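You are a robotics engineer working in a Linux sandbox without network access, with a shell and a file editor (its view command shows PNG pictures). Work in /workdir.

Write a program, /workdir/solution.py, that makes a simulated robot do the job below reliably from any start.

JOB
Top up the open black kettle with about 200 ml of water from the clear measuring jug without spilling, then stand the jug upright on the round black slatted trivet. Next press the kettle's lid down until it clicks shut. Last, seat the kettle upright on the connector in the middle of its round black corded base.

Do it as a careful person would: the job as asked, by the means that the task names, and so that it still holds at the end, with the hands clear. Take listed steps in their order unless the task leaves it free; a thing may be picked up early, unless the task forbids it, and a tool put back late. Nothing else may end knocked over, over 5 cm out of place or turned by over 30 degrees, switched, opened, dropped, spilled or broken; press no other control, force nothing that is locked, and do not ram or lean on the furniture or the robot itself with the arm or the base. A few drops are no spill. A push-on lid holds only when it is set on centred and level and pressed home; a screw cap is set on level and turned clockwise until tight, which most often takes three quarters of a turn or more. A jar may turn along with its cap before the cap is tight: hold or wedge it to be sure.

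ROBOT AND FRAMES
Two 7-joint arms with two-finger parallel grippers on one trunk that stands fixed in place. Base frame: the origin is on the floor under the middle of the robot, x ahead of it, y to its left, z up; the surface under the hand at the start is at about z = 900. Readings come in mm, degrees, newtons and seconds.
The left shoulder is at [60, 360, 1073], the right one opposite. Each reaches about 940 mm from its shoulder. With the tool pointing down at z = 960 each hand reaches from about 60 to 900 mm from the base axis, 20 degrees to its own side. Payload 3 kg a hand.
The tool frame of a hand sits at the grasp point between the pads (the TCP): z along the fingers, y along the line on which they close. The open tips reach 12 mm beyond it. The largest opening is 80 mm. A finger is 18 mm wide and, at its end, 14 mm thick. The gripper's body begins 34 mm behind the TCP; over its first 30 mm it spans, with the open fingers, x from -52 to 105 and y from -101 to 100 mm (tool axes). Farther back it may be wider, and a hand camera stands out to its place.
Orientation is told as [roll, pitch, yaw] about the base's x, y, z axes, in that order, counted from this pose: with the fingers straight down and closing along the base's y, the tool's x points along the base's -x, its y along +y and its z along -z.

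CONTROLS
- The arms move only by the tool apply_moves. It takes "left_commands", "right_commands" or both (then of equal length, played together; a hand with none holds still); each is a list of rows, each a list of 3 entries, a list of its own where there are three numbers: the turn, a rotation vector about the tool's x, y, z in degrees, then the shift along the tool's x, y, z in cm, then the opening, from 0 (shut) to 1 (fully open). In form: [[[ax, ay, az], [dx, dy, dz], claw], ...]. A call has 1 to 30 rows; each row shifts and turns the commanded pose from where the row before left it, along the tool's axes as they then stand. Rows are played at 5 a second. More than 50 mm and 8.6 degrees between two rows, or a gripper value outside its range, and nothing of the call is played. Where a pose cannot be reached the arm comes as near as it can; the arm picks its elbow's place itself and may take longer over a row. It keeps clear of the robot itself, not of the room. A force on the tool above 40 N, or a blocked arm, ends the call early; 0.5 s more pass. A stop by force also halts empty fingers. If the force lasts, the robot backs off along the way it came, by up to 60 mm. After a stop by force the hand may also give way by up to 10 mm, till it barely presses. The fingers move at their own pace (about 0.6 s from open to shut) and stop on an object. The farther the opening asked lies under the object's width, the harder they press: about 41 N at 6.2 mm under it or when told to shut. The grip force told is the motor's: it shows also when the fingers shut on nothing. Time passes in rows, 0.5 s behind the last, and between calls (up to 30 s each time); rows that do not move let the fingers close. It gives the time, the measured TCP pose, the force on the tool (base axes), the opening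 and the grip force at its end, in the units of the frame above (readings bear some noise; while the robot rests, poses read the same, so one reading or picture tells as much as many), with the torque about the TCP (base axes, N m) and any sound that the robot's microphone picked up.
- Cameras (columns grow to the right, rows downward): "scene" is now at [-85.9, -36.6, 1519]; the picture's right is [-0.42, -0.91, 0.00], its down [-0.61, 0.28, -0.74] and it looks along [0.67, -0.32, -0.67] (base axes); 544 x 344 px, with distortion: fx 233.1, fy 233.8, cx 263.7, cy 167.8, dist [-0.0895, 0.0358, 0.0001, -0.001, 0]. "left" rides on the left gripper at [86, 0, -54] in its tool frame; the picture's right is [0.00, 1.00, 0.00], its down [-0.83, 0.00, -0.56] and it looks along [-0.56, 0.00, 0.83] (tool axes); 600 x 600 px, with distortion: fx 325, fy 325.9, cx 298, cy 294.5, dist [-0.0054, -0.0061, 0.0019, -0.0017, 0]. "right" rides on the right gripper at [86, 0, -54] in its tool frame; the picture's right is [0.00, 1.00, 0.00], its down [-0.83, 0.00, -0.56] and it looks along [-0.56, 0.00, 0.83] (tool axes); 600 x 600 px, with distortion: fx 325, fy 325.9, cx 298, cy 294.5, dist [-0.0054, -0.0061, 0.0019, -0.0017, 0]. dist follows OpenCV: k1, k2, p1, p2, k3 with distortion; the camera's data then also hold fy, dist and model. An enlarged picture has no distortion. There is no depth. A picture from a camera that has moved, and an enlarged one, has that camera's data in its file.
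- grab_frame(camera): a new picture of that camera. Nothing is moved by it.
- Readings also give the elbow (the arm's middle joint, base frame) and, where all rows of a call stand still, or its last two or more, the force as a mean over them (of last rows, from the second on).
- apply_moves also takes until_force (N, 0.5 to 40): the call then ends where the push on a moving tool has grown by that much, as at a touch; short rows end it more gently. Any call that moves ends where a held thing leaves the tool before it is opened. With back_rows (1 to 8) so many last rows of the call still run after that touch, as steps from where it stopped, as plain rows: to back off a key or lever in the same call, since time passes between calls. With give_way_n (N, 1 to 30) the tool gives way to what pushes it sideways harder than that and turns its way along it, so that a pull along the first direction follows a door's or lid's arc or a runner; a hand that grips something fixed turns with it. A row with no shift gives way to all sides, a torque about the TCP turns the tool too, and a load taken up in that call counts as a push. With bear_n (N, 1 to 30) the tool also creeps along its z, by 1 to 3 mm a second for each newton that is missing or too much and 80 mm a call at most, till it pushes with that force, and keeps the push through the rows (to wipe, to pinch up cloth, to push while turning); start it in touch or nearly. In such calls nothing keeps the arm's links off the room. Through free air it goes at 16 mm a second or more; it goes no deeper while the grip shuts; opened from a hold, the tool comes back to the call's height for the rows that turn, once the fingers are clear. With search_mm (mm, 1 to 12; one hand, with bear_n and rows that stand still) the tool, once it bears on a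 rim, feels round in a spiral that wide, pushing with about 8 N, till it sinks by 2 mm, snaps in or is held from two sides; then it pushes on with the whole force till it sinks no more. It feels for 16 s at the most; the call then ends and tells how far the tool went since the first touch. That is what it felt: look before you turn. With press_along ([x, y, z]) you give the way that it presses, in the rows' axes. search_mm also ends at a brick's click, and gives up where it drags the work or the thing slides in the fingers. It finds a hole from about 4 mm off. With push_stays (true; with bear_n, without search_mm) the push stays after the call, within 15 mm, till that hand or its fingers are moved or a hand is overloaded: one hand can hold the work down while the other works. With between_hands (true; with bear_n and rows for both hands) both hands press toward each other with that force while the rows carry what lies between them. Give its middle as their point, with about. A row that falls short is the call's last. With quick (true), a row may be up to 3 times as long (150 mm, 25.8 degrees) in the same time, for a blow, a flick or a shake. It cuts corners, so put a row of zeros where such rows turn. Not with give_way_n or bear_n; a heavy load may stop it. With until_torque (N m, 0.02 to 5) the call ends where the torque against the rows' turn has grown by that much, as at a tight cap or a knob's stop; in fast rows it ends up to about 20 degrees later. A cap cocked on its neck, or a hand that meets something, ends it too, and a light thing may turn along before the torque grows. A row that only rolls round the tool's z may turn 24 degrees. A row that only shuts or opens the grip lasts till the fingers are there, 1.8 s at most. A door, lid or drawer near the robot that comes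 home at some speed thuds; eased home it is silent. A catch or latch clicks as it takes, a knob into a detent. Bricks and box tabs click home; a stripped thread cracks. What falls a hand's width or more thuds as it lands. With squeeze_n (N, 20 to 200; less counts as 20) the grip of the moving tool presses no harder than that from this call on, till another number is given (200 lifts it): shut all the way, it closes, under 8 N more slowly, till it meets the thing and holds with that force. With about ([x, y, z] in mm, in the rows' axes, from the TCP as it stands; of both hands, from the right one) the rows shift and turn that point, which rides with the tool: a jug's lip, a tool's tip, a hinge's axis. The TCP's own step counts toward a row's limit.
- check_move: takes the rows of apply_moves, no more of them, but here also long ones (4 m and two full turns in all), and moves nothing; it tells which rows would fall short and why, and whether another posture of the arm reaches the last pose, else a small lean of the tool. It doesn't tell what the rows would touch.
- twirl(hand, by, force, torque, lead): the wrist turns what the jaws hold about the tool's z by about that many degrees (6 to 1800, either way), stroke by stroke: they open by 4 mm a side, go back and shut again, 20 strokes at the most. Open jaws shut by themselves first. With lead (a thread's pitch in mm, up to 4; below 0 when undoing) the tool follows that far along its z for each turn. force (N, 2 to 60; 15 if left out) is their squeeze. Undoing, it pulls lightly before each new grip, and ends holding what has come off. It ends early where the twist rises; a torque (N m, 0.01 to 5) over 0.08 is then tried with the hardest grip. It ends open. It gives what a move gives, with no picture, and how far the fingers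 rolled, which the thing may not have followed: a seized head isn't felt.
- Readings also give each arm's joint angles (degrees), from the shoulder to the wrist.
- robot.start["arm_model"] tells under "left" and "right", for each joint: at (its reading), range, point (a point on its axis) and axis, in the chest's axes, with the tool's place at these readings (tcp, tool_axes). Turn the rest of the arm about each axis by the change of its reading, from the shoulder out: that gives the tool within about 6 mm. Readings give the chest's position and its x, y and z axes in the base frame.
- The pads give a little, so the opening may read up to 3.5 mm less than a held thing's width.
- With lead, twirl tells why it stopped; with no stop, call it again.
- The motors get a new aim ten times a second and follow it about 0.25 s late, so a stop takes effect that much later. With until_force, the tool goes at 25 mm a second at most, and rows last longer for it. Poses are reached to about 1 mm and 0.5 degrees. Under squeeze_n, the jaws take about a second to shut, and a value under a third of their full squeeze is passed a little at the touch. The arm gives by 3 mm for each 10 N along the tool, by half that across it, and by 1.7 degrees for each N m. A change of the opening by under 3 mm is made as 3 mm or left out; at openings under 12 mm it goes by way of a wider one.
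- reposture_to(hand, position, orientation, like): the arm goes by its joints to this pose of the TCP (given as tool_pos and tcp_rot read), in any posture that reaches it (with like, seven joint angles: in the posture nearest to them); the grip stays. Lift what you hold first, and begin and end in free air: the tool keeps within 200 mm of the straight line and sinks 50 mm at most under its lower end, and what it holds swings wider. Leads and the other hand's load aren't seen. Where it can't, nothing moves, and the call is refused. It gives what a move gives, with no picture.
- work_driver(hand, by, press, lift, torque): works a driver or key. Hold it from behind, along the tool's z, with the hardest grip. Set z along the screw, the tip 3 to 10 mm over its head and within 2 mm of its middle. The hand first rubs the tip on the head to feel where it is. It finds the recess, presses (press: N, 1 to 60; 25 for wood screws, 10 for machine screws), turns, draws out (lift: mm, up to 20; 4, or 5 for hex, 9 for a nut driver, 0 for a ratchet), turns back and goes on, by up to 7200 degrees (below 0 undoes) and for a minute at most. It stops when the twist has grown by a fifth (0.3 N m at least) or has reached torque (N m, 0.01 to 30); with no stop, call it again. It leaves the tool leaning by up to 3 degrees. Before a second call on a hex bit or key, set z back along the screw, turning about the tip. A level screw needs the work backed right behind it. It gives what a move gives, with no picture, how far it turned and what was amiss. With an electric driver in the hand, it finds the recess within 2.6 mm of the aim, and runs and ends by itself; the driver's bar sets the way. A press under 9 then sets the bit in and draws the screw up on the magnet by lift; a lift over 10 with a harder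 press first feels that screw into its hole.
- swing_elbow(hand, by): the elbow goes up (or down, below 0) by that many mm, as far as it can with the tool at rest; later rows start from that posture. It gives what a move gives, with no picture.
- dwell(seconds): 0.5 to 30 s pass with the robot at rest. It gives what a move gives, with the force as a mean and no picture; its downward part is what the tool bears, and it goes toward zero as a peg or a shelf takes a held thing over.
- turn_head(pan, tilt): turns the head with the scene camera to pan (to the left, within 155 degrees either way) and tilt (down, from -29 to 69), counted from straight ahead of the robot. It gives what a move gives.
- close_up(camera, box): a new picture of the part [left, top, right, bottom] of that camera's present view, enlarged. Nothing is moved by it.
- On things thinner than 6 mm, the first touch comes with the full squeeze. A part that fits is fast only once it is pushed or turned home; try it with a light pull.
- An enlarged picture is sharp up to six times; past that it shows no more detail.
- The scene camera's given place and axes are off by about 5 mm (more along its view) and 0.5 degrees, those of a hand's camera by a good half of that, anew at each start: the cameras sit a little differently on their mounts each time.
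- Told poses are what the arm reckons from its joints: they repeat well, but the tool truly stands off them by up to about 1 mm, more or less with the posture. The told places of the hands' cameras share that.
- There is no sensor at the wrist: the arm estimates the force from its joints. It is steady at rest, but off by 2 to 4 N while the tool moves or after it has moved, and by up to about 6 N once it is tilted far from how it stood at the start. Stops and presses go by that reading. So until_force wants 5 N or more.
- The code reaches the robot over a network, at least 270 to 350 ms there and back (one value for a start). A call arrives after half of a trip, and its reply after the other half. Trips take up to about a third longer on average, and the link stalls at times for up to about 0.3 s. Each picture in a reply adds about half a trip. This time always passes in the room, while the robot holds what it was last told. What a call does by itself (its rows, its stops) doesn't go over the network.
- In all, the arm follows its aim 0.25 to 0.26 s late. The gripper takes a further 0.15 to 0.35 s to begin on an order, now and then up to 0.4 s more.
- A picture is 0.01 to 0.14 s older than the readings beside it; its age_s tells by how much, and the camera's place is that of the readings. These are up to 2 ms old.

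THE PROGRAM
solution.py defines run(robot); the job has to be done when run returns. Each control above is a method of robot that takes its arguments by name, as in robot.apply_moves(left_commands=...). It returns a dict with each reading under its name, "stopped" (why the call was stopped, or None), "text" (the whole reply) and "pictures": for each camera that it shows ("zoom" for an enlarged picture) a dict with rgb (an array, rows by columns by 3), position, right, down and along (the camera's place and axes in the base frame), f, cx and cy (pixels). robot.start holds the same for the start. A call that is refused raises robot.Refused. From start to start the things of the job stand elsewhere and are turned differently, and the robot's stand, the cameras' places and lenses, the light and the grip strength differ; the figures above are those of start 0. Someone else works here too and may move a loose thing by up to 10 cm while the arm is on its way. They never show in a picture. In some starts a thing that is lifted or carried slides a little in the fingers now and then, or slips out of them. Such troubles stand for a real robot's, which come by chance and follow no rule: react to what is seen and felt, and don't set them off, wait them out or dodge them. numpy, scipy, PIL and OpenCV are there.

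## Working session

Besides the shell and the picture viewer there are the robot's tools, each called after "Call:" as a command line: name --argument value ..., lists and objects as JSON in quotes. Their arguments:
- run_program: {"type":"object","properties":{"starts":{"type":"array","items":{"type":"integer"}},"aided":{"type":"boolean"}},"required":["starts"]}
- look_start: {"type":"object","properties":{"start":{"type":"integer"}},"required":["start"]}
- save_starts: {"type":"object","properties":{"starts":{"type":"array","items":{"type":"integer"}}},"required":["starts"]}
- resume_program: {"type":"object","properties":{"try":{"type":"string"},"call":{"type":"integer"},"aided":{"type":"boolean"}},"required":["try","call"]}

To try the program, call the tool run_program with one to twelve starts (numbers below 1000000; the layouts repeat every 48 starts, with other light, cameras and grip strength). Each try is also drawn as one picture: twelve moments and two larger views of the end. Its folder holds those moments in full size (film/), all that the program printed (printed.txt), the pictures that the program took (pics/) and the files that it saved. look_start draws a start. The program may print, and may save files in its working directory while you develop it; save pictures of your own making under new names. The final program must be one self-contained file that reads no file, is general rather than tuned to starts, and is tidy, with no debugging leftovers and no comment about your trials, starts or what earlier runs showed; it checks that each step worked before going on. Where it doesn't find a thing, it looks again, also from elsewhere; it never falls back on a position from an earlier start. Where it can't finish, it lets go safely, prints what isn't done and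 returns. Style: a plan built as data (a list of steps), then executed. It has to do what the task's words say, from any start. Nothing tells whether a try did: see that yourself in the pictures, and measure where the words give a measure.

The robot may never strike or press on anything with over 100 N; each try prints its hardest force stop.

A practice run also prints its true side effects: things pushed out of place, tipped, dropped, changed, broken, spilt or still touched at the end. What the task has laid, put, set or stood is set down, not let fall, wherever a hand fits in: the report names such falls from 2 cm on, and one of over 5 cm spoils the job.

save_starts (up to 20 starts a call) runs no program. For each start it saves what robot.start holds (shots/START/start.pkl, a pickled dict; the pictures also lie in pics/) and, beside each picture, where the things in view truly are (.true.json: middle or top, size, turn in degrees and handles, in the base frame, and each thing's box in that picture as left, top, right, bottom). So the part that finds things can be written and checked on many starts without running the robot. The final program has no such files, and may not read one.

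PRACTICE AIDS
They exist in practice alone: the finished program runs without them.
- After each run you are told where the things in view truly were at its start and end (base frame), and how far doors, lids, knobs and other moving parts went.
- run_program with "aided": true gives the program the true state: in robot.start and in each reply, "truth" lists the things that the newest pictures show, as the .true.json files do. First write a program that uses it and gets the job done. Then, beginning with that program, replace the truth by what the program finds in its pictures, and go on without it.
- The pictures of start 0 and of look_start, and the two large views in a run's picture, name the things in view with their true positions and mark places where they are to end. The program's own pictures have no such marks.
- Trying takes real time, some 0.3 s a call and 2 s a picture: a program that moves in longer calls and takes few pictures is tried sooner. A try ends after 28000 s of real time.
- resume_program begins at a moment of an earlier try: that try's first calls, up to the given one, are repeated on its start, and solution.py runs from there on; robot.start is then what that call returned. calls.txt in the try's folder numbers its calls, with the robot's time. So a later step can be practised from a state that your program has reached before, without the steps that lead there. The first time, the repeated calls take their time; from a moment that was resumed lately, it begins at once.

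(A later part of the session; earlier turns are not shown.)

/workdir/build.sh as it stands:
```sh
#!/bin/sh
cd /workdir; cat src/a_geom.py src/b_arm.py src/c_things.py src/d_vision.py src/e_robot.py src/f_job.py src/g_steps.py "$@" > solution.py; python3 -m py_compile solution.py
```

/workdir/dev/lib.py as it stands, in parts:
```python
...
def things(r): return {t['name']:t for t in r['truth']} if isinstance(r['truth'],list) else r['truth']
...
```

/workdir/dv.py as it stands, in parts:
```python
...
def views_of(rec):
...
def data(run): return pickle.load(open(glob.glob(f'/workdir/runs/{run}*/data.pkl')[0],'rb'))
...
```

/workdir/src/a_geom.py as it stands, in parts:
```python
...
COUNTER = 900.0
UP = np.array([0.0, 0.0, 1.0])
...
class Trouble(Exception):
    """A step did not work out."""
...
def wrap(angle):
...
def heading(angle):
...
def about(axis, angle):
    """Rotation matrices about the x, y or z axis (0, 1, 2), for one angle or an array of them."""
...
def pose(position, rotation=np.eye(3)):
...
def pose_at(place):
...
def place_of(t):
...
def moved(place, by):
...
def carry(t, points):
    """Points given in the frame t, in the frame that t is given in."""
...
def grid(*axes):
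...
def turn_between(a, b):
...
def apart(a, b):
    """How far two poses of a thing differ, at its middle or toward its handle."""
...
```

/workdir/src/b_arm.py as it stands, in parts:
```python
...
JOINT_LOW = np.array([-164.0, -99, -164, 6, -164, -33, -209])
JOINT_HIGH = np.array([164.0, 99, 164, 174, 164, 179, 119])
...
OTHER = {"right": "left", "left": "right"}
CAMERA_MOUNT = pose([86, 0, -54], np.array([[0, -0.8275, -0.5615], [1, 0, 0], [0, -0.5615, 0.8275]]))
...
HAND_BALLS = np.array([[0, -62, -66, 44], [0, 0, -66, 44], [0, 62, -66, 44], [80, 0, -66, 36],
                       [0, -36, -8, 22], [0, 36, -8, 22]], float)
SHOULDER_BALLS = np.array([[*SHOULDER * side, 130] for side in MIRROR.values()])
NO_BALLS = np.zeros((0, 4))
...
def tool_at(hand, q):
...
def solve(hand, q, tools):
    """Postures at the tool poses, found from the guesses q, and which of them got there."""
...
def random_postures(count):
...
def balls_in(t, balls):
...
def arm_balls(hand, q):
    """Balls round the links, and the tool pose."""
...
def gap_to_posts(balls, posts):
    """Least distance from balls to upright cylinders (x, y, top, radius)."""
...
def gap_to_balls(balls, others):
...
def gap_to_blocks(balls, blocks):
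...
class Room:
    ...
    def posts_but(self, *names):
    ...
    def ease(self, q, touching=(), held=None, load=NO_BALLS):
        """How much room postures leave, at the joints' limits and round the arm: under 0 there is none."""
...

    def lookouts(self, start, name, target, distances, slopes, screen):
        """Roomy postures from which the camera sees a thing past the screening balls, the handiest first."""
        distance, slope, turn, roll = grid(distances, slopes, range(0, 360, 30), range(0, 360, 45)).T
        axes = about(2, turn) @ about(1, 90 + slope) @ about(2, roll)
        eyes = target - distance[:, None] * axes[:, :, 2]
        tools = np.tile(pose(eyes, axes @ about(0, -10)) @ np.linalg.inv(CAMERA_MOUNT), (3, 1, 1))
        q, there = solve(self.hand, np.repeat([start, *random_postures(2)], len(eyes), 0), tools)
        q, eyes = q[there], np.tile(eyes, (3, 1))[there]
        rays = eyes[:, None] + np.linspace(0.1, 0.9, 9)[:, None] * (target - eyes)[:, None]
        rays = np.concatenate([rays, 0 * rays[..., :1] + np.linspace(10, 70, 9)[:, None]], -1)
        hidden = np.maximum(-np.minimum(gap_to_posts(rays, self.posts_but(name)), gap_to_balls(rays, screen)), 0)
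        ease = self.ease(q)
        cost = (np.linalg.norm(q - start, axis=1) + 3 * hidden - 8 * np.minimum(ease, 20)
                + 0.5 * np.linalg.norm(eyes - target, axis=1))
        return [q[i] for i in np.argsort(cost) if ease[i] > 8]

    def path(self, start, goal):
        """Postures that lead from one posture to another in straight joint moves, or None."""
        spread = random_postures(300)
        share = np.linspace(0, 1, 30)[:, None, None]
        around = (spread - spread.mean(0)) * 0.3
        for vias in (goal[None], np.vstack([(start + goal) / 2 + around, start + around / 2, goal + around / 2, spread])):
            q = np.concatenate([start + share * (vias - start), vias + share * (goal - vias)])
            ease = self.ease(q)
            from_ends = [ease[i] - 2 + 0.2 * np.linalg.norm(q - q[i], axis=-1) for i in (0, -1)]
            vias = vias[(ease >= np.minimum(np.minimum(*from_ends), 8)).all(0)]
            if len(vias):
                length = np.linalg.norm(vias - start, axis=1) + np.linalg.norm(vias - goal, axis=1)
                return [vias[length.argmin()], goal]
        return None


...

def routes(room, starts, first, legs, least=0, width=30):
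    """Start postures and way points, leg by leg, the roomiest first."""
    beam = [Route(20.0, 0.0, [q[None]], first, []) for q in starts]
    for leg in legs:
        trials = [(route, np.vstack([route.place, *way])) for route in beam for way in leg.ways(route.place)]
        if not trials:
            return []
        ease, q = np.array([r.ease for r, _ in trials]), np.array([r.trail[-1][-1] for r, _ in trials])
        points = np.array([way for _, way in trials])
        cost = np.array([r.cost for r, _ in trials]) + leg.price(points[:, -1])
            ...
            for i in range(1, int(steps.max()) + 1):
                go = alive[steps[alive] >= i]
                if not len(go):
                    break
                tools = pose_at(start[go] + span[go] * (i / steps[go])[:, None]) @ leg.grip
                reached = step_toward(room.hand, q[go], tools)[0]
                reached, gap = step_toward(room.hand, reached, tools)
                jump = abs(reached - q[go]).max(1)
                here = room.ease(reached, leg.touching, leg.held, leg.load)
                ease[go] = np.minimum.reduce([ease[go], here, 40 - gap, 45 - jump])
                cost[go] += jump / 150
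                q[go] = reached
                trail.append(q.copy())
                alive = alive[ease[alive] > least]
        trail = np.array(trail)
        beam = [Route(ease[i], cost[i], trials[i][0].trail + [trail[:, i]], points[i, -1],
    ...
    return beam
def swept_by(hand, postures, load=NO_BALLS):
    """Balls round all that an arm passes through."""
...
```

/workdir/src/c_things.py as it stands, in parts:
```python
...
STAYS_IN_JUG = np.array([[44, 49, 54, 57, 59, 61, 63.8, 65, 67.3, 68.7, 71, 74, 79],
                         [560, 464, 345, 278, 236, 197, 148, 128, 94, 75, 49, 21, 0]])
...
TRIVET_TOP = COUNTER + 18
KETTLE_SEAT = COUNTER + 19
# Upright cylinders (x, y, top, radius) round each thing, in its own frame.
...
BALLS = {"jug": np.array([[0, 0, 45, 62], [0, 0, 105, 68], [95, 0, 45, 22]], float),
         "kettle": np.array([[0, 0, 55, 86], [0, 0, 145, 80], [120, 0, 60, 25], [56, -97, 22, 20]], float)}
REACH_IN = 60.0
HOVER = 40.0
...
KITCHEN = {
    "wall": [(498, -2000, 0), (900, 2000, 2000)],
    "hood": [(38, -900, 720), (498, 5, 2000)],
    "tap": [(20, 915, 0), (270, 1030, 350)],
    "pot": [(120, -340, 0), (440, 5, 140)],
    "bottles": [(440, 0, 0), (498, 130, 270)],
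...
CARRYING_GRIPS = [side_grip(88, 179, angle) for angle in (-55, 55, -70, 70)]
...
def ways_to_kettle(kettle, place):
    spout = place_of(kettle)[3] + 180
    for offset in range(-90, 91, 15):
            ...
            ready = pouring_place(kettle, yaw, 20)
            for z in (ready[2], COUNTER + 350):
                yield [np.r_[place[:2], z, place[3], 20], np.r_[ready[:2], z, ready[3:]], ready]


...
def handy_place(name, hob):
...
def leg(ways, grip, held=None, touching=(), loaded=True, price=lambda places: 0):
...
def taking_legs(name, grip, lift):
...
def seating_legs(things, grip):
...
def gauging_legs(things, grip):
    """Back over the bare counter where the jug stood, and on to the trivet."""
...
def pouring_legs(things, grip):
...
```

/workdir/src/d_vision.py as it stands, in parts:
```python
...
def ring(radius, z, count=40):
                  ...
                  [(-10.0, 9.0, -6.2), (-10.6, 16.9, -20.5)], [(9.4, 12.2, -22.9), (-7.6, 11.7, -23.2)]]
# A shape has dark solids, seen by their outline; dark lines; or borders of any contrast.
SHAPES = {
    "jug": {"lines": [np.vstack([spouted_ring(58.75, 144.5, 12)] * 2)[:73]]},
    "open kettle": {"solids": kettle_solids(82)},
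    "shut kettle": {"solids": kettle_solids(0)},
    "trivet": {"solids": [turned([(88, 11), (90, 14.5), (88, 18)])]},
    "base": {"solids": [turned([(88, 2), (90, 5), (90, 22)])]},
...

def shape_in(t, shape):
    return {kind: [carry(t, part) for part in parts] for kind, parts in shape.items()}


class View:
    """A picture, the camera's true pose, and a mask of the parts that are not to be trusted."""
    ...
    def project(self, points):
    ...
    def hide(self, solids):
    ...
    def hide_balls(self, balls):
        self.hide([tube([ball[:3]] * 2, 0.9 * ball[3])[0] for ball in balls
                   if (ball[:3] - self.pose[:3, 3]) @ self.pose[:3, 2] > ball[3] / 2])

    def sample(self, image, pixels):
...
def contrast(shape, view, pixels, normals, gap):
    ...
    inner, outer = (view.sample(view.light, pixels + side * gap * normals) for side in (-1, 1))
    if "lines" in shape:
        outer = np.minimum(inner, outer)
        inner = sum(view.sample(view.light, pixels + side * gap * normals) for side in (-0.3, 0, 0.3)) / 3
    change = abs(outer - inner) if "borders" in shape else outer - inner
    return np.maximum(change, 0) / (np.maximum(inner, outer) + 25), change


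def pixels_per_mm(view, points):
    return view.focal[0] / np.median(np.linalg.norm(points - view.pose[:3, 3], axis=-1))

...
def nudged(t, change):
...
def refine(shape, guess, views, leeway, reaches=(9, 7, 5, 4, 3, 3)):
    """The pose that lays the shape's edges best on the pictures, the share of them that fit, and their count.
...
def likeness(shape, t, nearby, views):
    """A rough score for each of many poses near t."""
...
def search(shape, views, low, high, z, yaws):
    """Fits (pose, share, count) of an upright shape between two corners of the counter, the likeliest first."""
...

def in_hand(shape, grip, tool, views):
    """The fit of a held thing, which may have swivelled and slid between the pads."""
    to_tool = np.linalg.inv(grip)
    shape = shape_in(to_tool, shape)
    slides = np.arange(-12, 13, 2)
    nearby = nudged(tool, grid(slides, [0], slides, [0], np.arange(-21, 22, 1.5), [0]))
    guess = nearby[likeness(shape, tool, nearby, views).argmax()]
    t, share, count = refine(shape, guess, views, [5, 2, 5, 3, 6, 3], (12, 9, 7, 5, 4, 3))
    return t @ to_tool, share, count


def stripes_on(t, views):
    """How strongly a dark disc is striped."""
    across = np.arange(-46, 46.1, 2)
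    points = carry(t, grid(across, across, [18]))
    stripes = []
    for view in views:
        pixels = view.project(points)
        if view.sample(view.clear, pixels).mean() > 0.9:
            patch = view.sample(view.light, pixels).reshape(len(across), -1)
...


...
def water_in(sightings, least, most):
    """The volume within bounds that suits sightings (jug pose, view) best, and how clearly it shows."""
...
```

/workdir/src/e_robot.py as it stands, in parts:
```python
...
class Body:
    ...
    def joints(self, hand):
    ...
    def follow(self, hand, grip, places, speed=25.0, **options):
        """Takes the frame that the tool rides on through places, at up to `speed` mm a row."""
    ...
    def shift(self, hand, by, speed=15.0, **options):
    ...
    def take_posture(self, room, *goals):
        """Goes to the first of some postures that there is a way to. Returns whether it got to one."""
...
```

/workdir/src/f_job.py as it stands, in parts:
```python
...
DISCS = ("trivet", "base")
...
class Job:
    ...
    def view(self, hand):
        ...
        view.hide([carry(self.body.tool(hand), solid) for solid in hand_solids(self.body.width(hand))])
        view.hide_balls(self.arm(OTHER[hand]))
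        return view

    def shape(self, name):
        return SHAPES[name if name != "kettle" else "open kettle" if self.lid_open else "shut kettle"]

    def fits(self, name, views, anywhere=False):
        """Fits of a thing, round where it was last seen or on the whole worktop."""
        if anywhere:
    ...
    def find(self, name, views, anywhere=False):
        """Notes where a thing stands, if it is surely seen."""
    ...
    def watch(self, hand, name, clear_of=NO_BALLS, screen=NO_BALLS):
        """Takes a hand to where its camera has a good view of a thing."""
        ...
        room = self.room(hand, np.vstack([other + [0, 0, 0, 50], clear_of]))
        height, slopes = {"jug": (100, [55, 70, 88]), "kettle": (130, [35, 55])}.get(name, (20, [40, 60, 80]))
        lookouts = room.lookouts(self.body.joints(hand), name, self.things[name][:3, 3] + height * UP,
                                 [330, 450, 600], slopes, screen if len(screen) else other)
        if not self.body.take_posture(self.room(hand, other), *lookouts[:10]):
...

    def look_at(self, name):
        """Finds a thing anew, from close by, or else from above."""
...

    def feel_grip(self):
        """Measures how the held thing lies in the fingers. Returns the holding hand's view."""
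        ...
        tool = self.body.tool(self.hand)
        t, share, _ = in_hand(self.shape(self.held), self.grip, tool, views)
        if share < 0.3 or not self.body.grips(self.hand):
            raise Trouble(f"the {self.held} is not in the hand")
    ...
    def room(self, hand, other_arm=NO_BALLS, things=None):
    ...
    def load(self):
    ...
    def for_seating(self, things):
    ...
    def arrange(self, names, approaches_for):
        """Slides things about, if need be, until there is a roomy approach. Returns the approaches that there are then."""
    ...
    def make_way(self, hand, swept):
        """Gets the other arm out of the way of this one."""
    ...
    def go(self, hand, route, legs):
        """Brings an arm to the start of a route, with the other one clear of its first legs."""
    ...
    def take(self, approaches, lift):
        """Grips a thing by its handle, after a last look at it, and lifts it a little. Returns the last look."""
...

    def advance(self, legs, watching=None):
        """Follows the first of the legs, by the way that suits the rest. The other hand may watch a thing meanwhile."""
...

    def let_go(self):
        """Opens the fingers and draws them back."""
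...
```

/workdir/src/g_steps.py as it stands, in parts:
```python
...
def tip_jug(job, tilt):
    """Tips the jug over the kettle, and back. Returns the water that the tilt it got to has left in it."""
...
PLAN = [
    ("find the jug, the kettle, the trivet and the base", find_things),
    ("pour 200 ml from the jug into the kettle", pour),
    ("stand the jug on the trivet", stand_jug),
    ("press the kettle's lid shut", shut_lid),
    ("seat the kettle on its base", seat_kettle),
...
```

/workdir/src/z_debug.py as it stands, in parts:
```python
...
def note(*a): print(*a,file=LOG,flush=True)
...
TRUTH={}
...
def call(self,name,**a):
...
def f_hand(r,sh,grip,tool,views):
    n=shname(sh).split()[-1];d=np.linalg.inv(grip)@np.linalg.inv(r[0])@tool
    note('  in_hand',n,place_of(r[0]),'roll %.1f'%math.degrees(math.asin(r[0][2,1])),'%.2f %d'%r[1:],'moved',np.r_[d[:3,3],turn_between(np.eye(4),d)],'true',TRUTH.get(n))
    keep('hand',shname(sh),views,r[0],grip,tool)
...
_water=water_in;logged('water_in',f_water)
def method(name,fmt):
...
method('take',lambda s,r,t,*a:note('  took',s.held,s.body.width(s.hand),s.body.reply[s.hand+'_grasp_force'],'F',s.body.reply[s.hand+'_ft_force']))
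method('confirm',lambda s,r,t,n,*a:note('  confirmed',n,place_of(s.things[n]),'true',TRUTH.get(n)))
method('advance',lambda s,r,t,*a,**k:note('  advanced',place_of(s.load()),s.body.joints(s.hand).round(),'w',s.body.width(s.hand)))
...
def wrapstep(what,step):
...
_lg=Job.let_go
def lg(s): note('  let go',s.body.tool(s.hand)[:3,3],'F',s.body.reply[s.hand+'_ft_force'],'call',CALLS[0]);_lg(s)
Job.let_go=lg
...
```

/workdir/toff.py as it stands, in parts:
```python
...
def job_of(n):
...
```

View /workdir/v/m.png

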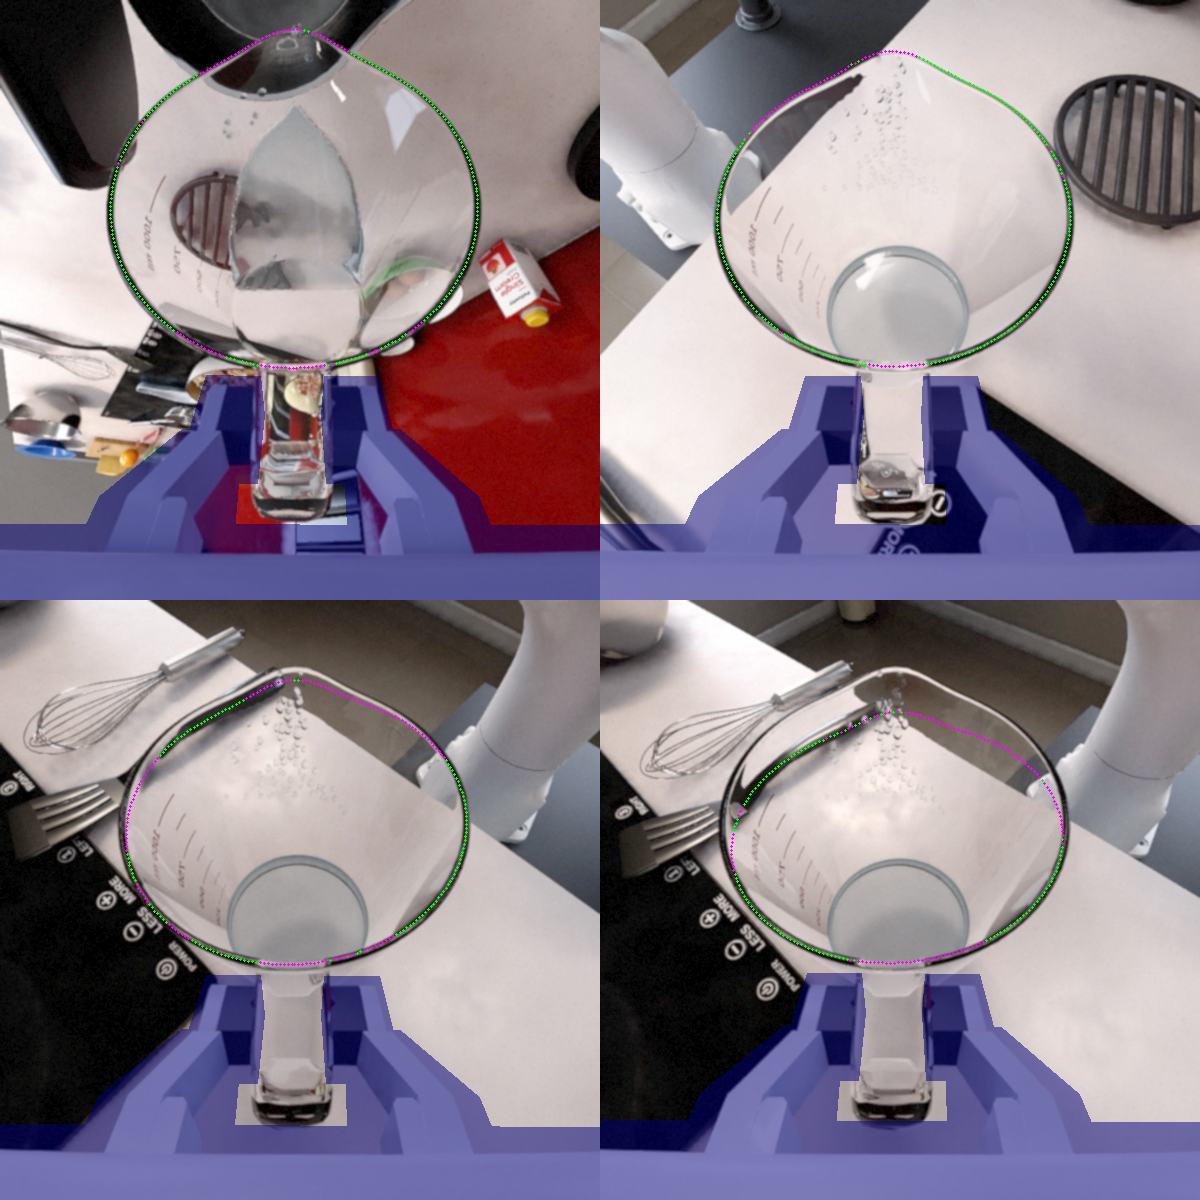

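```bash
cd /workdir; python3 - <<'E'
def sub(f,a,b):
    s=open(f).read();assert s.count(a)==1,(f,a,s.count(a));open(f,'w').write(s.replace(a,b))
f='src/d_vision.py'
sub(f,'''    if "lines" in shape:
        outer = np.minimum(inner, outer)
        inner = sum(view.sample(view.light, pixels + side * gap * normals) for side in (-0.3, 0, 0.3)) / 3
    change = abs(outer - inner) if "borders" in shape else outer - inner
    return np.maximum(change, 0) / (np.maximum(inner, outer) + 25), change
''','''    change = abs(outer - inner) if "borders" in shape else outer - inner
    if "lines" in shape:
        line = sum(view.sample(view.light, pixels + side * gap * normals) for side in (-0.3, 0, 0.3)) / 3
        change = np.maximum(np.minimum(inner, outer) - line, LIGHT * (line - np.maximum(inner, outer)))
    return np.maximum(change, 0) / (np.maximum(inner, outer) + 25), change
''')
sub(f,"def shape_in(","LIGHT = 0.5\n\n\ndef shape_in(")
s=open(f).read();i=s.index('def in_hand');j=s.index('def stripes_on')
s=s[:i]+'''def in_hand(shape, grip, tool, views):
    """The fit of a held thing. It may have swivelled or slid between the flat pads, and seldom pried them apart."""
    to_tool = np.linalg.inv(grip)
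    shape = shape_in(to_tool, shape)
    slides, turns = np.arange(-14, 15, 2), np.arange(-24, 25, 1.5)
    changes = [(0.0, [[0] * 6]), (0.02, grid([0], [0], [0], [0], turns, [0])), (0.06, grid(slides, [0], slides, [0], turns, [0])),
               (0.15, grid([0], [-4, 0, 4], [0], turns, [0], turns))]
    fits = []
    for doubt, tried in changes:
        change = tried[likeness(shape, tool, nudged(tool, np.array(tried, float)), views).argmax()]
        guess = nudged(tool, np.array(change, float))
        t, share, _ = refine(shape, guess, views, [2, 1, 2, 0.4, 3, 0.4], (10, 7, 5, 4, 3))
        off = np.linalg.inv(guess) @ t
        in_plane = np.r_[off[:3, 3], turn_between(guess, t)] * [1, 0, 1, 0, 1, 0]
        fits.append((share - doubt, nudged(guess, in_plane) @ to_tool))
    return max(fits, key=lambda fit: fit[0])[::-1]


'''+s[j:]
open(f,'w').write(s)
E
cat > th.py <<'E'
# replays the in-hand records of runs
exec(open('/workdir/dv.py').read().split("if __name__")[0])
import re
LIGHT=float(sys.argv[1])
for run in sys.argv[2:]:
    D=data(run);L=open(glob.glob(f'/workdir/runs/{run}*/log.txt')[0]).read().split('\n');E=[];last=None
    for i,l in enumerate(L):
        m=re.match(r'\s+#(\d+)',l)
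        if not m: continue
        r=D[int(m[1])]
        if r[0]!='hand': continue
        tr=np.array(re.search(r'true \[(.*)\]',L[i-1])[1].split(),float)
        n=r[1].split()[-1];g0=r[4]
        if last is not None and not any('took' in x for x in L[last[0]:i]): g0=last[1]
        t,s=in_hand(SHAPES[r[1]],g0,r[5],views_of(r));last=i,np.linalg.inv(t)@r[5]
        def err(t):
            p=place_of(t);c=carry(t,np.array([[15.5,0,72.]] if n=='jug' else [[31.5,0,98.]]))[0][:2]-(15.5 if n=='jug' else 31.5)*heading(p[3])[:2]
            return np.r_[c-tr[:2],wrap(p[3]-tr[3]),abs(p[4])-tr[4]]
        E.append(np.r_[err(r[3]),err(t)]);print(run,m[1],n,'old',err(r[3]),'new',err(t),'%.2f'%s,'tilt',tr[4]) if abs(E[-1]).max()>3.5 or n!='jug' else 0
    E=np.array(E);print(run,'mean',E.mean(0),'std',E.std(0))
E
for l in 0 0.5 1; do echo L $l; python3 th.py $l 020 015 021_start8; done
```

```text
L 0
020 14 jug old [0.6 5.2 0.4 2. ] new [-0.7 -1.  -0.2 -2.2] 0.65 tilt 4.0
020 15 jug old [ 8.  11.7  0.4  3.4] new [-0.7 -1.  -0.4  0.1] 0.66 tilt 4.0
020 33 jug old [ 1.5  1.3 -5.  -0.5] new [ 0.   0.2 -0.2 -0.4] 0.79 tilt 71.0
020 34 jug old [ 1.   1.1 -5.9 -0.4] new [-0.4  0.1 -0.5 -0.4] 0.82 tilt 74.0
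020 mean [ 0.7  1.  -0.9 -0.3 -0.2 -0.1 -0.2 -0.5] std [1.6 2.5 1.9 1.  0.5 0.5 0.3 0.6]
015 15 jug old [ 1.4  0.5 -3.7 -1.8] new [ 0.1 -0.4  0.  -1.7] 0.75 tilt 70.0
015 17 jug old [-0.4  3.2 -0.8 -2.6] new [-1.   3.5  0.2 -2.9] 0.59 tilt 4.0
015 20 jug old [ 1.2  1.1 -5.2 -1.1] new [-0.3  0.1 -0.3 -1.2] 0.75 tilt 73.0
015 22 jug old [ 0.7 -5.7 -0.7  3.2] new [-0.8  1.5  0.3 -1.8] 0.56 tilt 2.0
015 25 jug old [ 1.9  0.6 -5.6 -0.7] new [ 0.6 -0.2 -0.4 -0.9] 0.70 tilt 75.0
015 29 jug old [ 2.  -3.7 -2.1  0.9] new [ 0.5  0.5 -0.2 -1.9] 0.60 tilt 2.0
015 mean [ 0.6  0.4 -1.5 -1.  -0.1  0.7 -0.1 -1.4] std [0.8 2.  1.7 1.3 0.6 1.1 0.3 0.7]
021_start8 9 kettle old [-0.2 -0.8  0.5 -0.5] new [-0.1 -0.6  0.6 -0.5] 0.84 tilt 1.0
021_start8 12 kettle old [-5.1  1.3  0.2  3.2] new [-0.1  0.1  0.3 -0.5] 0.72 tilt 1.0
021_start8 13 kettle old [-8.3  2.   3.  -3. ] new [ 0.1  1.   0.4 -0.2] 0.67 tilt 4.0
021_start8 mean [-4.5  0.8  1.2 -0.1 -0.   0.2  0.5 -0.4] std [3.3 1.2 1.2 2.5 0.1 0.7 0.1 0.1]
L 0.5
020 14 jug old [0.6 5.2 0.4 2. ] new [ 1.1  0.6 -0.2 -0.4] 0.66 tilt 4.0
020 15 jug old [ 8.  11.7  0.4  3.4] new [ 1.2  0.7 -0.3 -1.7] 0.74 tilt 4.0
020 33 jug old [ 1.5  1.3 -5.  -0.5] new [ 0.   0.2 -0.2 -0.5] 0.83 tilt 71.0
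020 34 jug old [ 1.   1.1 -5.9 -0.4] new [-0.4  0.  -0.5 -0.5] 0.88 tilt 74.0
020 mean [ 0.7  1.  -0.9 -0.3  0.  -0.1 -0.2 -0.4] std [1.6 2.5 1.9 1.  0.5 0.5 0.3 0.5]
015 15 jug old [ 1.4  0.5 -3.7 -1.8] new [ 0.1 -0.5  0.  -1.5] 0.81 tilt 70.0
015 20 jug old [ 1.2  1.1 -5.2 -1.1] new [-0.2 -0.1 -0.3 -0.9] 0.81 tilt 73.0
015 22 jug old [ 0.7 -5.7 -0.7  3.2] new [ 0.2 -2.2  0.3  0.5] 0.69 tilt 2.0
015 25 jug old [ 1.9  0.6 -5.6 -0.7] new [ 0.7 -0.4 -0.3 -0.6] 0.77 tilt 75.0
015 29 jug old [ 2.  -3.7 -2.1  0.9] new [ 0.4 -1.1 -0.2 -0.7] 0.77 tilt 2.0
015 mean [ 0.6  0.4 -1.5 -1.   0.2 -0.5 -0.1 -0.5] std [0.8 2.  1.7 1.3 0.6 1.  0.3 0.8]
021_start8 9 kettle old [-0.2 -0.8  0.5 -0.5] new [-0.1 -0.6  0.6 -0.5] 0.84 tilt 1.0
021_start8 12 kettle old [-5.1  1.3  0.2  3.2] new [-0.1  0.1  0.3 -0.5] 0.72 tilt 1.0
021_start8 13 kettle old [-8.3  2.   3.  -3. ] new [ 0.1  1.   0.4 -0.2] 0.67 tilt 4.0
021_start8 mean [-4.5  0.8  1.2 -0.1 -0.   0.2  0.5 -0.4] std [3.3 1.2 1.2 2.5 0.1 0.7 0.1 0.1]
L 1
020 14 jug old [0.6 5.2 0.4 2. ] new [-0.6 -1.  -0.2 -2. ] 0.71 tilt 4.0
020 15 jug old [ 8.  11.7  0.4  3.4] new [ 1.   0.5 -0.3 -1.6] 0.74 tilt 4.0
020 33 jug old [ 1.5  1.3 -5.  -0.5] new [ 0.   0.2 -0.2 -0.5] 0.86 tilt 71.0
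020 34 jug old [ 1.   1.1 -5.9 -0.4] new [-0.4  0.  -0.6 -0.5] 0.89 tilt 74.0
020 mean [ 0.7  1.  -0.9 -0.3 -0.1 -0.1 -0.2 -0.5] std [1.6 2.5 1.9 1.  0.4 0.5 0.3 0.6]
015 15 jug old [ 1.4  0.5 -3.7 -1.8] new [ 0.1 -0.5  0.  -1.5] 0.81 tilt 70.0
015 20 jug old [ 1.2  1.1 -5.2 -1.1] new [-0.2 -0.1 -0.2 -0.9] 0.81 tilt 73.0
015 22 jug old [ 0.7 -5.7 -0.7  3.2] new [ 0.1 -1.9  0.3  0.4] 0.70 tilt 2.0
015 25 jug old [ 1.9  0.6 -5.6 -0.7] new [ 0.7 -0.4 -0.3 -0.5] 0.77 tilt 75.0
015 29 jug old [ 2.  -3.7 -2.1  0.9] new [ 0.4 -1.5 -0.2 -0.5] 0.83 tilt 2.0
015 mean [ 0.6  0.4 -1.5 -1.   0.2 -0.5 -0.1 -0.5] std [0.8 2.  1.7 1.3 0.6 1.  0.3 0.7]
021_start8 9 kettle old [-0.2 -0.8  0.5 -0.5] new [-0.1 -0.6  0.6 -0.5] 0.84 tilt 1.0
021_start8 12 kettle old [-5.1  1.3  0.2  3.2] new [-0.1  0.1  0.3 -0.5] 0.72 tilt 1.0
021_start8 13 kettle old [-8.3  2.   3.  -3. ] new [ 0.1  1.   0.4 -0.2] 0.67 tilt 4.0
021_start8 mean [-4.5  0.8  1.2 -0.1 -0.   0.2  0.5 -0.4] std [3.3 1.2 1.2 2.5 0.1 0.7 0.1 0.1]
```

```bash
cd /workdir; cat > ts.py <<'E'
# replays the jug searches of runs
exec(open('/workdir/dv.py').read().split("if __name__")[0])
import re
for run in sys.argv[1:]:
    D=data(run);L=open(glob.glob(f'/workdir/runs/{run}*/log.txt')[0]).read().split('\n')
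    for i,l in enumerate(L):
        m=re.match(r'\s+#(\d+)',l)
        if not m: continue
        r=D[int(m[1])]
        if r[0]!='search' or r[1]!='jug': continue
        e=np.array(re.search(r'err \[(.*)\]',L[i-1])[1].split(),float);tr=place_of(r[3])[[0,1,3]]-e;o=[]
        for LIGHT in(0,.6):
            F=search(SHAPES['jug'],views_of(r),tr[:2]-160,tr[:2]+160,r[3][2,3],range(0,360,20));t,s,c=F[0]
            alt=next((f for f in F if math.dist(f[0][:2,3],t[:2,3])>10),(0,0,0))
            o.append('%s %.2f %d alt %.2f'%(place_of(t)[[0,1,3]]-tr,s,c,alt[1]))
        print(run,m[1],o)
E
export OMP_NUM_THREADS=1; python3 ts.py 015 019 020 021_start8 022
```

```text
015 2 ['[2.  1.2 0.4] 0.74 66 alt 0.00', '[2.  1.2 0.7] 0.82 66 alt 0.00']
015 5 ['[ 1.1  0.6 14.9] 0.64 184 alt 0.00', '[ 1.1  0.6 -1.5] 0.70 187 alt 0.00']
015 30 ['[  1.9   2.  -23.3] 0.41 113 alt 0.30', '[  1.9   2.1 145.9] 0.67 116 alt 0.00']
019 2 ['[0.5 0.5 0.2] 0.97 69 alt 0.00', '[0.5 0.5 0.3] 0.97 69 alt 0.00']
019 5 ['[-92.9  -8.8  26.2] 0.40 99 alt 0.35', '[ 0.8 -0.4 82.9] 0.49 126 alt 0.45']
020 2 ['[2.1 1.3 0.8] 0.76 66 alt 0.00', '[2.  1.4 0.6] 0.86 66 alt 0.00']
020 5 ['[1.1 0.7 9.2] 0.64 182 alt 0.00', '[1.1 0.8 8.2] 0.71 182 alt 0.00']
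020 17 ['[ 2.3  1.8 -0.8] 0.76 67 alt 0.00', '[ 2.3  1.8 -0.4] 0.85 67 alt 0.71']
020 20 ['[  1.1   0.5 -13.9] 0.92 180 alt 0.00', '[  1.1   0.5 -15.5] 0.93 180 alt 0.00']
020 39 ['[ 0.3 -0.2  9.1] 0.57 305 alt 0.00', '[ 0.3 -0.2  0.2] 0.79 301 alt 0.00']
021_start8 2 ['[ 0.3  0.5 -0.6] 0.70 67 alt 0.00', '[ 0.2  0.5 -0.9] 0.76 67 alt 0.00']
022 2 ['[ 0.3  0.5 -0.6] 0.70 67 alt 0.00', '[ 0.2  0.5 -0.8] 0.76 67 alt 0.00']
```

```bash
cd /workdir; cat > /tmp/t2.py <<'E'
exec(open('toff.py').read().split("if __name__")[0])
import pickle
D=pickle.load(open('runs/020_start2/data.pkl','rb'));r=D[13]
j=job_of(2);g=np.linalg.inv(r[3])@r[5];q=np.array([40.,14,-70,114,31,111,20]);q=solve('right',q[None],r[5])[0][0];print(q)
j.held='jug';j.hand='right';room=j.room('right');legs=pouring_legs(j.things,g)
for k in(1,2,3,4,5):
    R=routes(room,[q],place_of(r[3]),legs[:k],-30);print(k,[(round(x.ease),x.place[3].round()) for x in R[:6]])
R=routes(room,[q],place_of(r[3]),legs[:2],-30)[0]
for k in(1,2):
  for x in R.trail[k][::2]: print(x,room.ease(x,(),'jug',legs[k-1].load).round())
E
python3 /tmp/t2.py
```

```text
[ 40.  14. -70. 114.  31. 111.  19.]
1 [(-9, np.float64(-56.0))]
2 [(-9, np.float64(-56.0))]
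3 [(-9, np.float64(-76.0)), (-9, np.float64(-76.0)), (-9, np.float64(-36.0)), (-9, np.float64(-36.0)), (-9, np.float64(-96.0)), (-9, np.float64(-96.0))]
4 [(-9, np.float64(-76.0)), (-9, np.float64(-36.0)), (-9, np.float64(-76.0)), (-9, np.float64(-36.0)), (-9, np.float64(-56.0)), (-9, np.float64(-96.0))]
5 [(-9, np.float64(-76.0)), (-9, np.float64(-76.0)), (-9, np.float64(-56.0)), (-9, np.float64(-56.0)), (-9, np.float64(-36.0)), (-9, np.float64(-36.0))]
[ 40.  14. -70. 114.  31. 111.  19.] 29.0
[ 53. -13. -72. 111.  18. 109.  42.] 60.0
[ 50. -20. -62. 102.  15. 116.  53.] 53.0
[ 51. -18. -60.  87.  17. 125.  59.] 19.0
[ 54. -13. -59.  78.  21. 128.  64.] -6.0
[ 56. -10. -54.  79.  26. 122.  71.] -9.0
[ 58.  -4. -52.  76.  32. 119.  76.] 2.0
[ 58.   7. -52.  68.  42. 118.  80.] 29.0
[ 52.  21. -50.  53.  55. 121.  86.] 25.0
[ 47.  30. -48.  40.  66. 122.  92.] 12.0
[ 61.  27. -53.  58.  58. 111.  84.] 29.0
[ 70.  23. -56.  76.  52. 100.  77.] 14.0
[ 70.  23. -56.  76.  52. 100.  77.] 39.0
[ 77.  23. -58.  73.  43.  97.  82.] 34.0
[ 84.  26. -60.  70.  33.  95.  87.] 29.0
[ 86.  31. -61.  64.  26.  98.  90.] 26.0
[ 85.  41. -61.  48.  18. 107.  94.] 20.0
[ 86.  32. -60.  60.  25. 100.  91.] 25.0
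[ 84.  26. -59.  71.  33.  95.  87.] 29.0
[ 76.  23. -56.  74.  44.  96.  82.] 34.0
[ 68.  22. -54.  77.  55. 100.  77.] 39.0
```

```bash
cd /workdir; cat > why.py <<'E'
BN=['up1','up2','elb','f1','f2','f3','wr','fl','hb','h1','h2','h3','cam','t1','t2','L0','L1','L2','L3']
def why(room,q,touching=(),held=None,load=NO_BALLS):
    arm,tool=arm_balls(room.hand,q);hand=balls_in(tool,np.vstack([HAND_BALLS,load]));B=np.vstack([arm,hand]);o=[]
    for i,b in enumerate(B):
        b=b[None]
        for n,p in room.posts.items():
            if n!=held and not(i>8 and n in touching): o.append(((gap_to_posts(b,p)-10*(i<9))/2,BN[i],n))
        for n,k in zip(['mast',*KITCHEN],room.blocks): o.append((gap_to_blocks(b,k[None])/2,BN[i],n))
        if i>8: o.append((gap_to_balls(b,SHOULDER_BALLS)/2,BN[i],'shoulder'))
        if i<15: o.append(((b[0,2]-b[0,3]-COUNTER-20*(i<9))/2,BN[i],'counter'))
    J=np.minimum(q-JOINT_LOW,JOINT_HIGH-q)-3;o+=[(J.min(),'q%d'%(J.argmin()+1),''),(q[3]-28,'stretch','')]
    e=min(o);return '%.0f %s %s'%e
def worst(room,route,legs):
    o=[]
    for t,l in zip(route.trail[1:],legs):
        e=room.ease(t,l.touching,l.held,l.load);i=e.argmin();o.append(why(room,t[i],l.touching,l.held,l.load)+'@%d/%d'%(i,len(t)))
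    return o
E
cat >> /tmp/t2.py <<'E'
exec(open('why.py').read())
print(worst(room,R,legs),R.ways[0])
p=place_of(r[3])
for w in list(ways_to_kettle(j.things['kettle'],p))[:8]:
    R=routes(room,[q],p,[legs[0]._replace(ways=lambda p:[w])],-999)[0];print(w[1],round(R.ease),worst(room,R,legs))
E
python3 /tmp/t2.py | tail -12
```

```text
[ 85.  41. -61.  48.  18. 107.  94.] 20.0
[ 86.  32. -60.  60.  25. 100.  91.] 25.0
[ 84.  26. -59.  71.  33.  95.  87.] 29.0
[ 76.  23. -56.  74.  44.  96.  82.] 34.0
[ 68.  22. -54.  77.  55. 100.  77.] 39.0
['-9 fl hood@10/23', '20 stretch @8/17'] [[ 427. -393. 1250.  -55.   20.]
 [ 543.   65. 1250.  -56.   20.]
 [ 543.   65. 1103.  -56.   20.]]
[ 543.   65. 1103.  -56.   20.] -46 ['14 L0 kettle@15/16']
[ 543.   65. 1250.  -56.   20.] -9 ['-9 fl hood@10/23']
[ 574.   94. 1103.  -41.   20.] -46 ['-0 stretch @16/17']
[ 574.   94. 1250.  -41.   20.] -930 ['-56 stretch @21/24']Traceback (most recent call last):
  File "/tmp/t2.py", line 15, in <module>
    R=routes(room,[q],p,[legs[0]._replace(ways=lambda p:[w])],-999)[0];print(w[1],round(R.ease),worst(room,R,legs))
      ~~~~~~~~~~~~~~~~~~~~~~~~~~~~~~~~~~~~~~~~~~~~~~~~~~~~~~~~~~~~~^^^
IndexError: list index out of range
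```

```bash
cd /workdir; cat > /tmp/t3.py <<'E'
exec(open('toff.py').read().split("if __name__")[0]);exec(open('why.py').read())
for n in (6,12,16,18,23,24,27,31,36,41,43,45,46):
    j=job_of(n);j.lid_open=False;j.things['jug']=j.things['trivet'];j.things['kettle']=pose_at(handy_place('kettle',j.hob))
    A=j.for_seating(j.things);o=[];seen=[]
    for a in A:
        if not any(a.grip is g for g in seen):
            seen.append(a.grip);legs=taking_legs('kettle',a.grip,HOVER)+seating_legs(j.things,a.grip)
            o.append(([i for i,g in enumerate(CARRYING_GRIPS) if g is a.grip][0],round(a.route.ease),int(a.route.place[3]),worst(j.room('left'),a.route,legs)[2:]))
    print(n,j.hob[:2],j.things['base'][:2,3],o[:2])
E
python3 /tmp/t3.py
```

```text
6 [ 452. -350.] [684. 274.] [(2, 15, 201, ['25 q4 @25/33', '20 q4 @3/4']), (0, 12, 189, ['22 q4 @13/21', '18 q4 @3/4'])]
12 [ 452. -400.] [857. 291.] [(0, 4, 201, ['4 L0 wall@18/22', '18 fl tap@3/4']), (2, 4, 213, ['4 L0 wall@19/23', '21 fl tap@3/4'])]
16 [ 552. -400.] [959. 291.] [(0, 3, 201, ['3 L0 wall@19/23', '18 fl tap@3/4']), (2, 3, 213, ['3 L0 wall@20/24', '21 fl tap@3/4'])]
18 [ 452. -400.] [859. 316.] [(0, 3, 201, ['3 L0 wall@18/22', '6 fl tap@3/4']), (2, 3, 225, ['3 L0 wall@20/23', '12 q5 @1/4'])]
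23 [ 502. -450.] [906. 220.] [(0, 4, 201, ['4 L0 wall@17/21', '18 q5 @1/4']), (2, 4, 213, ['4 L0 wall@22/23', '24 q5 @2/4'])]
24 [ 552. -400.] [958. 292.] [(0, 3, 201, ['3 L0 wall@19/23', '18 fl tap@3/4']), (2, 3, 213, ['3 L0 wall@20/24', '20 fl tap@3/4'])]
27 [ 552. -350.] [930. 391.] [(2, 15, 225, ['17 L0 wall@22/25', '18 q5 @1/4']), (0, 12, 213, ['17 L0 wall@20/23', '18 q5 @1/4'])]
31 [ 502. -450.] [909. 242.] [(0, 3, 201, ['3 L0 wall@21/22', '18 fl tap@3/4']), (2, 3, 213, ['3 L0 wall@22/23', '20 fl tap@3/4'])]
36 [ 452. -350.] [848. 358.] [(0, 8, 201, ['8 L0 wall@19/22', '10 fl tap@3/4']), (2, 8, 213, ['8 L0 wall@21/24', '12 fl tap@3/4'])]
41 [ 502. -350.] [906. 342.] [(0, 4, 201, ['4 L0 wall@19/23', '18 fl tap@3/4']), (2, 4, 213, ['4 L0 wall@21/25', '20 fl tap@3/4'])]
43 [ 502. -400.] [909. 292.] [(0, 0, 201, ['0 L0 jug@5/19', '18 fl tap@3/4']), (2, 0, 213, ['0 L0 jug@5/20', '20 fl tap@3/4'])]
45 [ 502. -400.] [906. 254.] [(0, 4, 189, ['4 L0 wall@19/22', '6 fl tap@3/4']), (2, 4, 201, ['4 L0 wall@20/23', '11 fl tap@3/4'])]
46 [ 502. -450.] [910. 242.] [(0, 2, 201, ['2 L0 wall@21/22', '18 fl tap@3/4']), (2, 2, 213, ['2 L0 wall@22/23', '20 fl tap@3/4'])]
```

```bash
cd /workdir; cat > ed.py <<'E'
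def sub(f,a,b):
    f='/workdir/src/'+f;s=open(f).read();assert s.count(a)==1,(f,a,s.count(a));open(f,'w').write(s.replace(a,b))
def between(f,a,b,new):
    f='/workdir/src/'+f;s=open(f).read();i=s.index(a);j=s.index(b,i) if b else len(s);open(f,'w').write(s[:i]+new+s[j:])
E
python3 - <<'E'
from ed import *
sub('d_vision.py',"LIGHT = 0.5\n\n\n","")
sub('d_vision.py',"LIGHT * (line","0.6 * (line")
sub('d_vision.py',"seen by their outline; dark lines;","seen by their outline; thin lines, dark or light;")
sub('d_vision.py',"0.9 * ball[3]","1.08 * ball[3]")
sub('c_things.py',"[[0, 0, 55, 86], [0, 0, 145, 80]","[[0, 0, 50, 76], [0, 0, 145, 76]")
sub('c_things.py',"KETTLE_SEAT = COUNTER + 19","KETTLE_SEAT = COUNTER + 16.5")
sub('c_things.py',"for z in (ready[2], COUNTER + 350):","for z in (ready[2], COUNTER + 280, COUNTER + 350):")
sub('b_arm.py','''def routes(room, starts, first, legs, least=0, width=30):
    """Start postures and way points, leg by leg, the roomiest first."""''','''def routes(room, starts, first, legs, least=0, slack=0, width=30):
    """Start postures and way points, leg by leg, the roomiest first. Some slack may be given for the first steps."""''')
sub('b_arm.py','''here = room.ease(reached, leg.touching, leg.held, leg.load)
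''','''slack = max(slack - 3, 0)
                here = room.ease(reached, leg.touching, leg.held, leg.load) + slack
''')
between('b_arm.py','    def lookouts','    def path','''    def lookouts(self, start, name, outline, distances, slopes, screen):
        """Roomy postures from which the camera sees a thing's outline past the screening balls, the handiest first."""
        distance, slope, turn, roll = grid(distances, slopes, range(0, 360, 20), range(0, 360, 45)).T
        axes = about(2, turn) @ about(1, 90 + slope) @ about(2, roll)
        eyes = outline.mean(0) - distance[:, None] * axes[:, :, 2]
        rays = (eyes[:, None] + np.linspace(0.1, 0.95, 12)[:, None, None, None] * (outline - eyes[:, None])).transpose(1, 2, 0, 3)
        rays = np.insert(rays, 3, 10, -1)
        hidden = (np.minimum(gap_to_posts(rays, self.posts_but(name)), gap_to_balls(rays, screen)) < 0).mean(1)
        tools = np.tile(pose(eyes, axes @ about(0, -10)) @ np.linalg.inv(CAMERA_MOUNT), (3, 1, 1))
        q, there = solve(self.hand, np.repeat([start, *random_postures(2)], len(eyes), 0), tools)
        q, cost = q[there], np.tile(600 * hidden + 0.5 * distance, 3)[there]
        ease = self.ease(q)
        cost += np.linalg.norm(q - start, axis=1) - 8 * np.minimum(ease, 20)
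        return [q[i] for i in np.argsort(cost) if ease[i] > 8]

''')
f='f_job.py'
sub(f,'''        view.hide_balls(self.arm(OTHER[hand]))
        return view
''','''        view.hide_balls(self.arm(OTHER[hand]))
        return view

    def view_past_load(self, hand):
        view = self.view(hand)
        view.hide(shape_in(self.load(), self.shape(self.held)).get("solids", []))
        return view
''')
sub(f,'''[40, 60, 80]))
        lookouts = room.lookouts(self.body.joints(hand), name, self.things[name][:3, 3] + height * UP,
                                 [330, 450, 600], slopes, screen if len(screen) else other)''','''[25, 45, 70]))
        lookouts = room.lookouts(self.body.joints(hand), name, carry(self.things[name], ring(80, height, 8)),
                                 [330, 450, 620], slopes, screen if len(screen) else other)''')
sub(f,'''    def feel_grip(self):''','''    def stays(self, name):
        """Whether the thing that the load is meant for shows no sign of having been moved. Notes where it is."""
        views, was = [self.view_past_load(OTHER[self.hand])], self.things[name]
        t, share, count = refine(self.shape(name), was, views, [4, 4, 0, 0, 0, 0 if name in DISCS else 2])
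        if share > 0.7 and count > 60:
            self.things[name] = t
        elif share < 0.5 and count > 25 and not self.find(name, views) and share < 0.25:
            raise Trouble(f"the {name} is not where it was")
        return apart(was, self.things[name]) < 10

    def feel_grip(self):''')
sub(f,"t, share, _ = in_hand(","t, share = in_hand(")
sub(f,"if share < 0.3 or not","if share < 0.25 or not")
between(f,'    def advance','    def let_go','''    def plan(self, legs):
        """The route with the load that suits all the legs, or at least the first two."""
        room, q = self.room(self.hand), self.body.joints(self.hand)
        slack = 12 - room.ease(q, legs[0].touching, self.held, legs[0].load)
        for count in (len(legs), 2):
            for route in routes(room, [q], place_of(self.load()), legs[:count], -4, slack):
                return route
        raise Trouble(f"no free way with the {self.held}")

    def advance(self, legs):
        """Follows the first of the legs."""
        route = self.plan(legs)
        self.make_way(self.hand, swept_by(self.hand, np.vstack(route.trail[:3]), legs[0].load))
        self.body.follow(self.hand, self.grip, route.ways[0])

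    def bring(self, legs_for, goal):
        """Brings the load to another thing, which the free hand watches, as it may be moved meanwhile."""
        for _ in range(4):
            legs = legs_for(self.things, self.grip)
            trail = self.plan(legs).trail
            self.watch(OTHER[self.hand], goal, swept_by(self.hand, np.vstack(trail[:3]), legs[0].load) + [0, 0, 0, 20],
                       swept_by(self.hand, trail[1][-1:], legs[0].load))
            if self.stays(goal):
                self.advance(legs_for(self.things, self.grip))
                if self.stays(goal):
                    return
        raise Trouble(f"the {goal} does not stay in its place")

    def set_down(self, spot):
        """Lowers the load, upright, until a spot under it bears its weight, and lets go."""
        for height in (24, 14):
            self.feel_grip()
            place = np.r_[spot, place_of(self.load())[3], 0]
            self.body.follow(self.hand, self.grip, [moved(place, height * UP)], 8)
        self.body.shift(self.hand, -21 * UP, 1.5, until_force=WEIGHT[self.held])
        if self.load()[2, 3] > spot[2] + 6:
            self.body.shift(self.hand, 20 * UP, 5)
            raise Trouble(f"something is in the way under the {self.held}")
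        self.things[self.held] = pose_at(place)
        self.let_go()

''')
sub('c_things.py',"REACH_IN = 60.0",'WEIGHT = {"jug": 7, "kettle": 12}\nREACH_IN = 60.0')
f='z_debug.py'
sub(f,"'%.2f %d'%r[1:]","'%.2f'%r[1]")
sub(f,"method('confirm'","method('stays',lambda s,r,t,n:note('  stays',n,r,place_of(s.things[n])[[0,1,3]],'true',TRUTH.get(n)))\nmethod('confirm'")
sub(f,"s.body.tool(s.hand)[:3,3],'F'","place_of(s.load()) if s.held else '','F'")
E
cat > /tmp/x.py <<'E'
def referee(job):
    b=job.body;hand='right';o=[]
    for rep in range(2):
        room=job.room(hand,job.arm(OTHER[hand]));c=job.things['jug'][:3,3]+30*UP
        L=room.lookouts(b.joints(hand),'jug',c+ring(50,0,8),[300,380],[20,30],job.arm(OTHER[hand]))
        if rep: L=[q for q in L if math.dist(tool_at(hand,q)[:3,3],b.tool(hand)[:3,3])>300]
        if not b.take_posture(room,*L[:8]): continue
        v=job.view(hand);u=v.project(c);r=95*pixels_per_mm(v,c[None])
        z=b.call('close_up',camera=hand,box=[int(x) for x in(u[0]-r,u[1]-r,u[0]+r,u[1]+r)])['pictures']['zoom']
        t=pose_at(TRUTH['jug']*[1,1,1,1,0]);o.append((t,View(z,job.mounts[hand])));ZZ.append((t,z,job.mounts[hand]))
    note('REFEREE',['%.0f %.2f'%_water([s],5,600) for s in o]);pickle.dump(ZZ,open('zoom.pkl','wb'))
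    return _water(o,5,600)[0]
ZZ=[]
def cal(job):
    V=referee(job)
    for k in range(4):
        if V<50: break
        last=job.take(job.arrange(["jug", "kettle"], job.for_pouring), HOVER);job.body.call("dwell", seconds=2);v=job.feel_grip()
        water_in([(job.things["jug"], last), (job.load(), v)], V-60, V+60)
        job.bring(pouring_legs, "kettle");ex=tip_jug(job, np.interp(max(V-100,35), *STAYS_IN_JUG[::-1, ::-1]))
        job.advance(gauging_legs(job.things, job.grip));job.body.call("dwell", seconds=2);v=job.feel_grip()
        note('EXPECTED %.0f tilt %.1f'%(ex,np.interp(ex,*STAYS_IN_JUG[::-1, ::-1])));water_in([(job.load(), v)], ex - 60, ex + 60)
        job.set_down(job.things['jug'][:3,3]);job.look_at('jug');V=referee(job)
PLAN[1:]=[wrapstep('cal',cal)]
ATTEMPTS=1
E
./build.sh src/z_debug.py /tmp/x.py; grep -l . /dev/null
```

```text
(no output)
```

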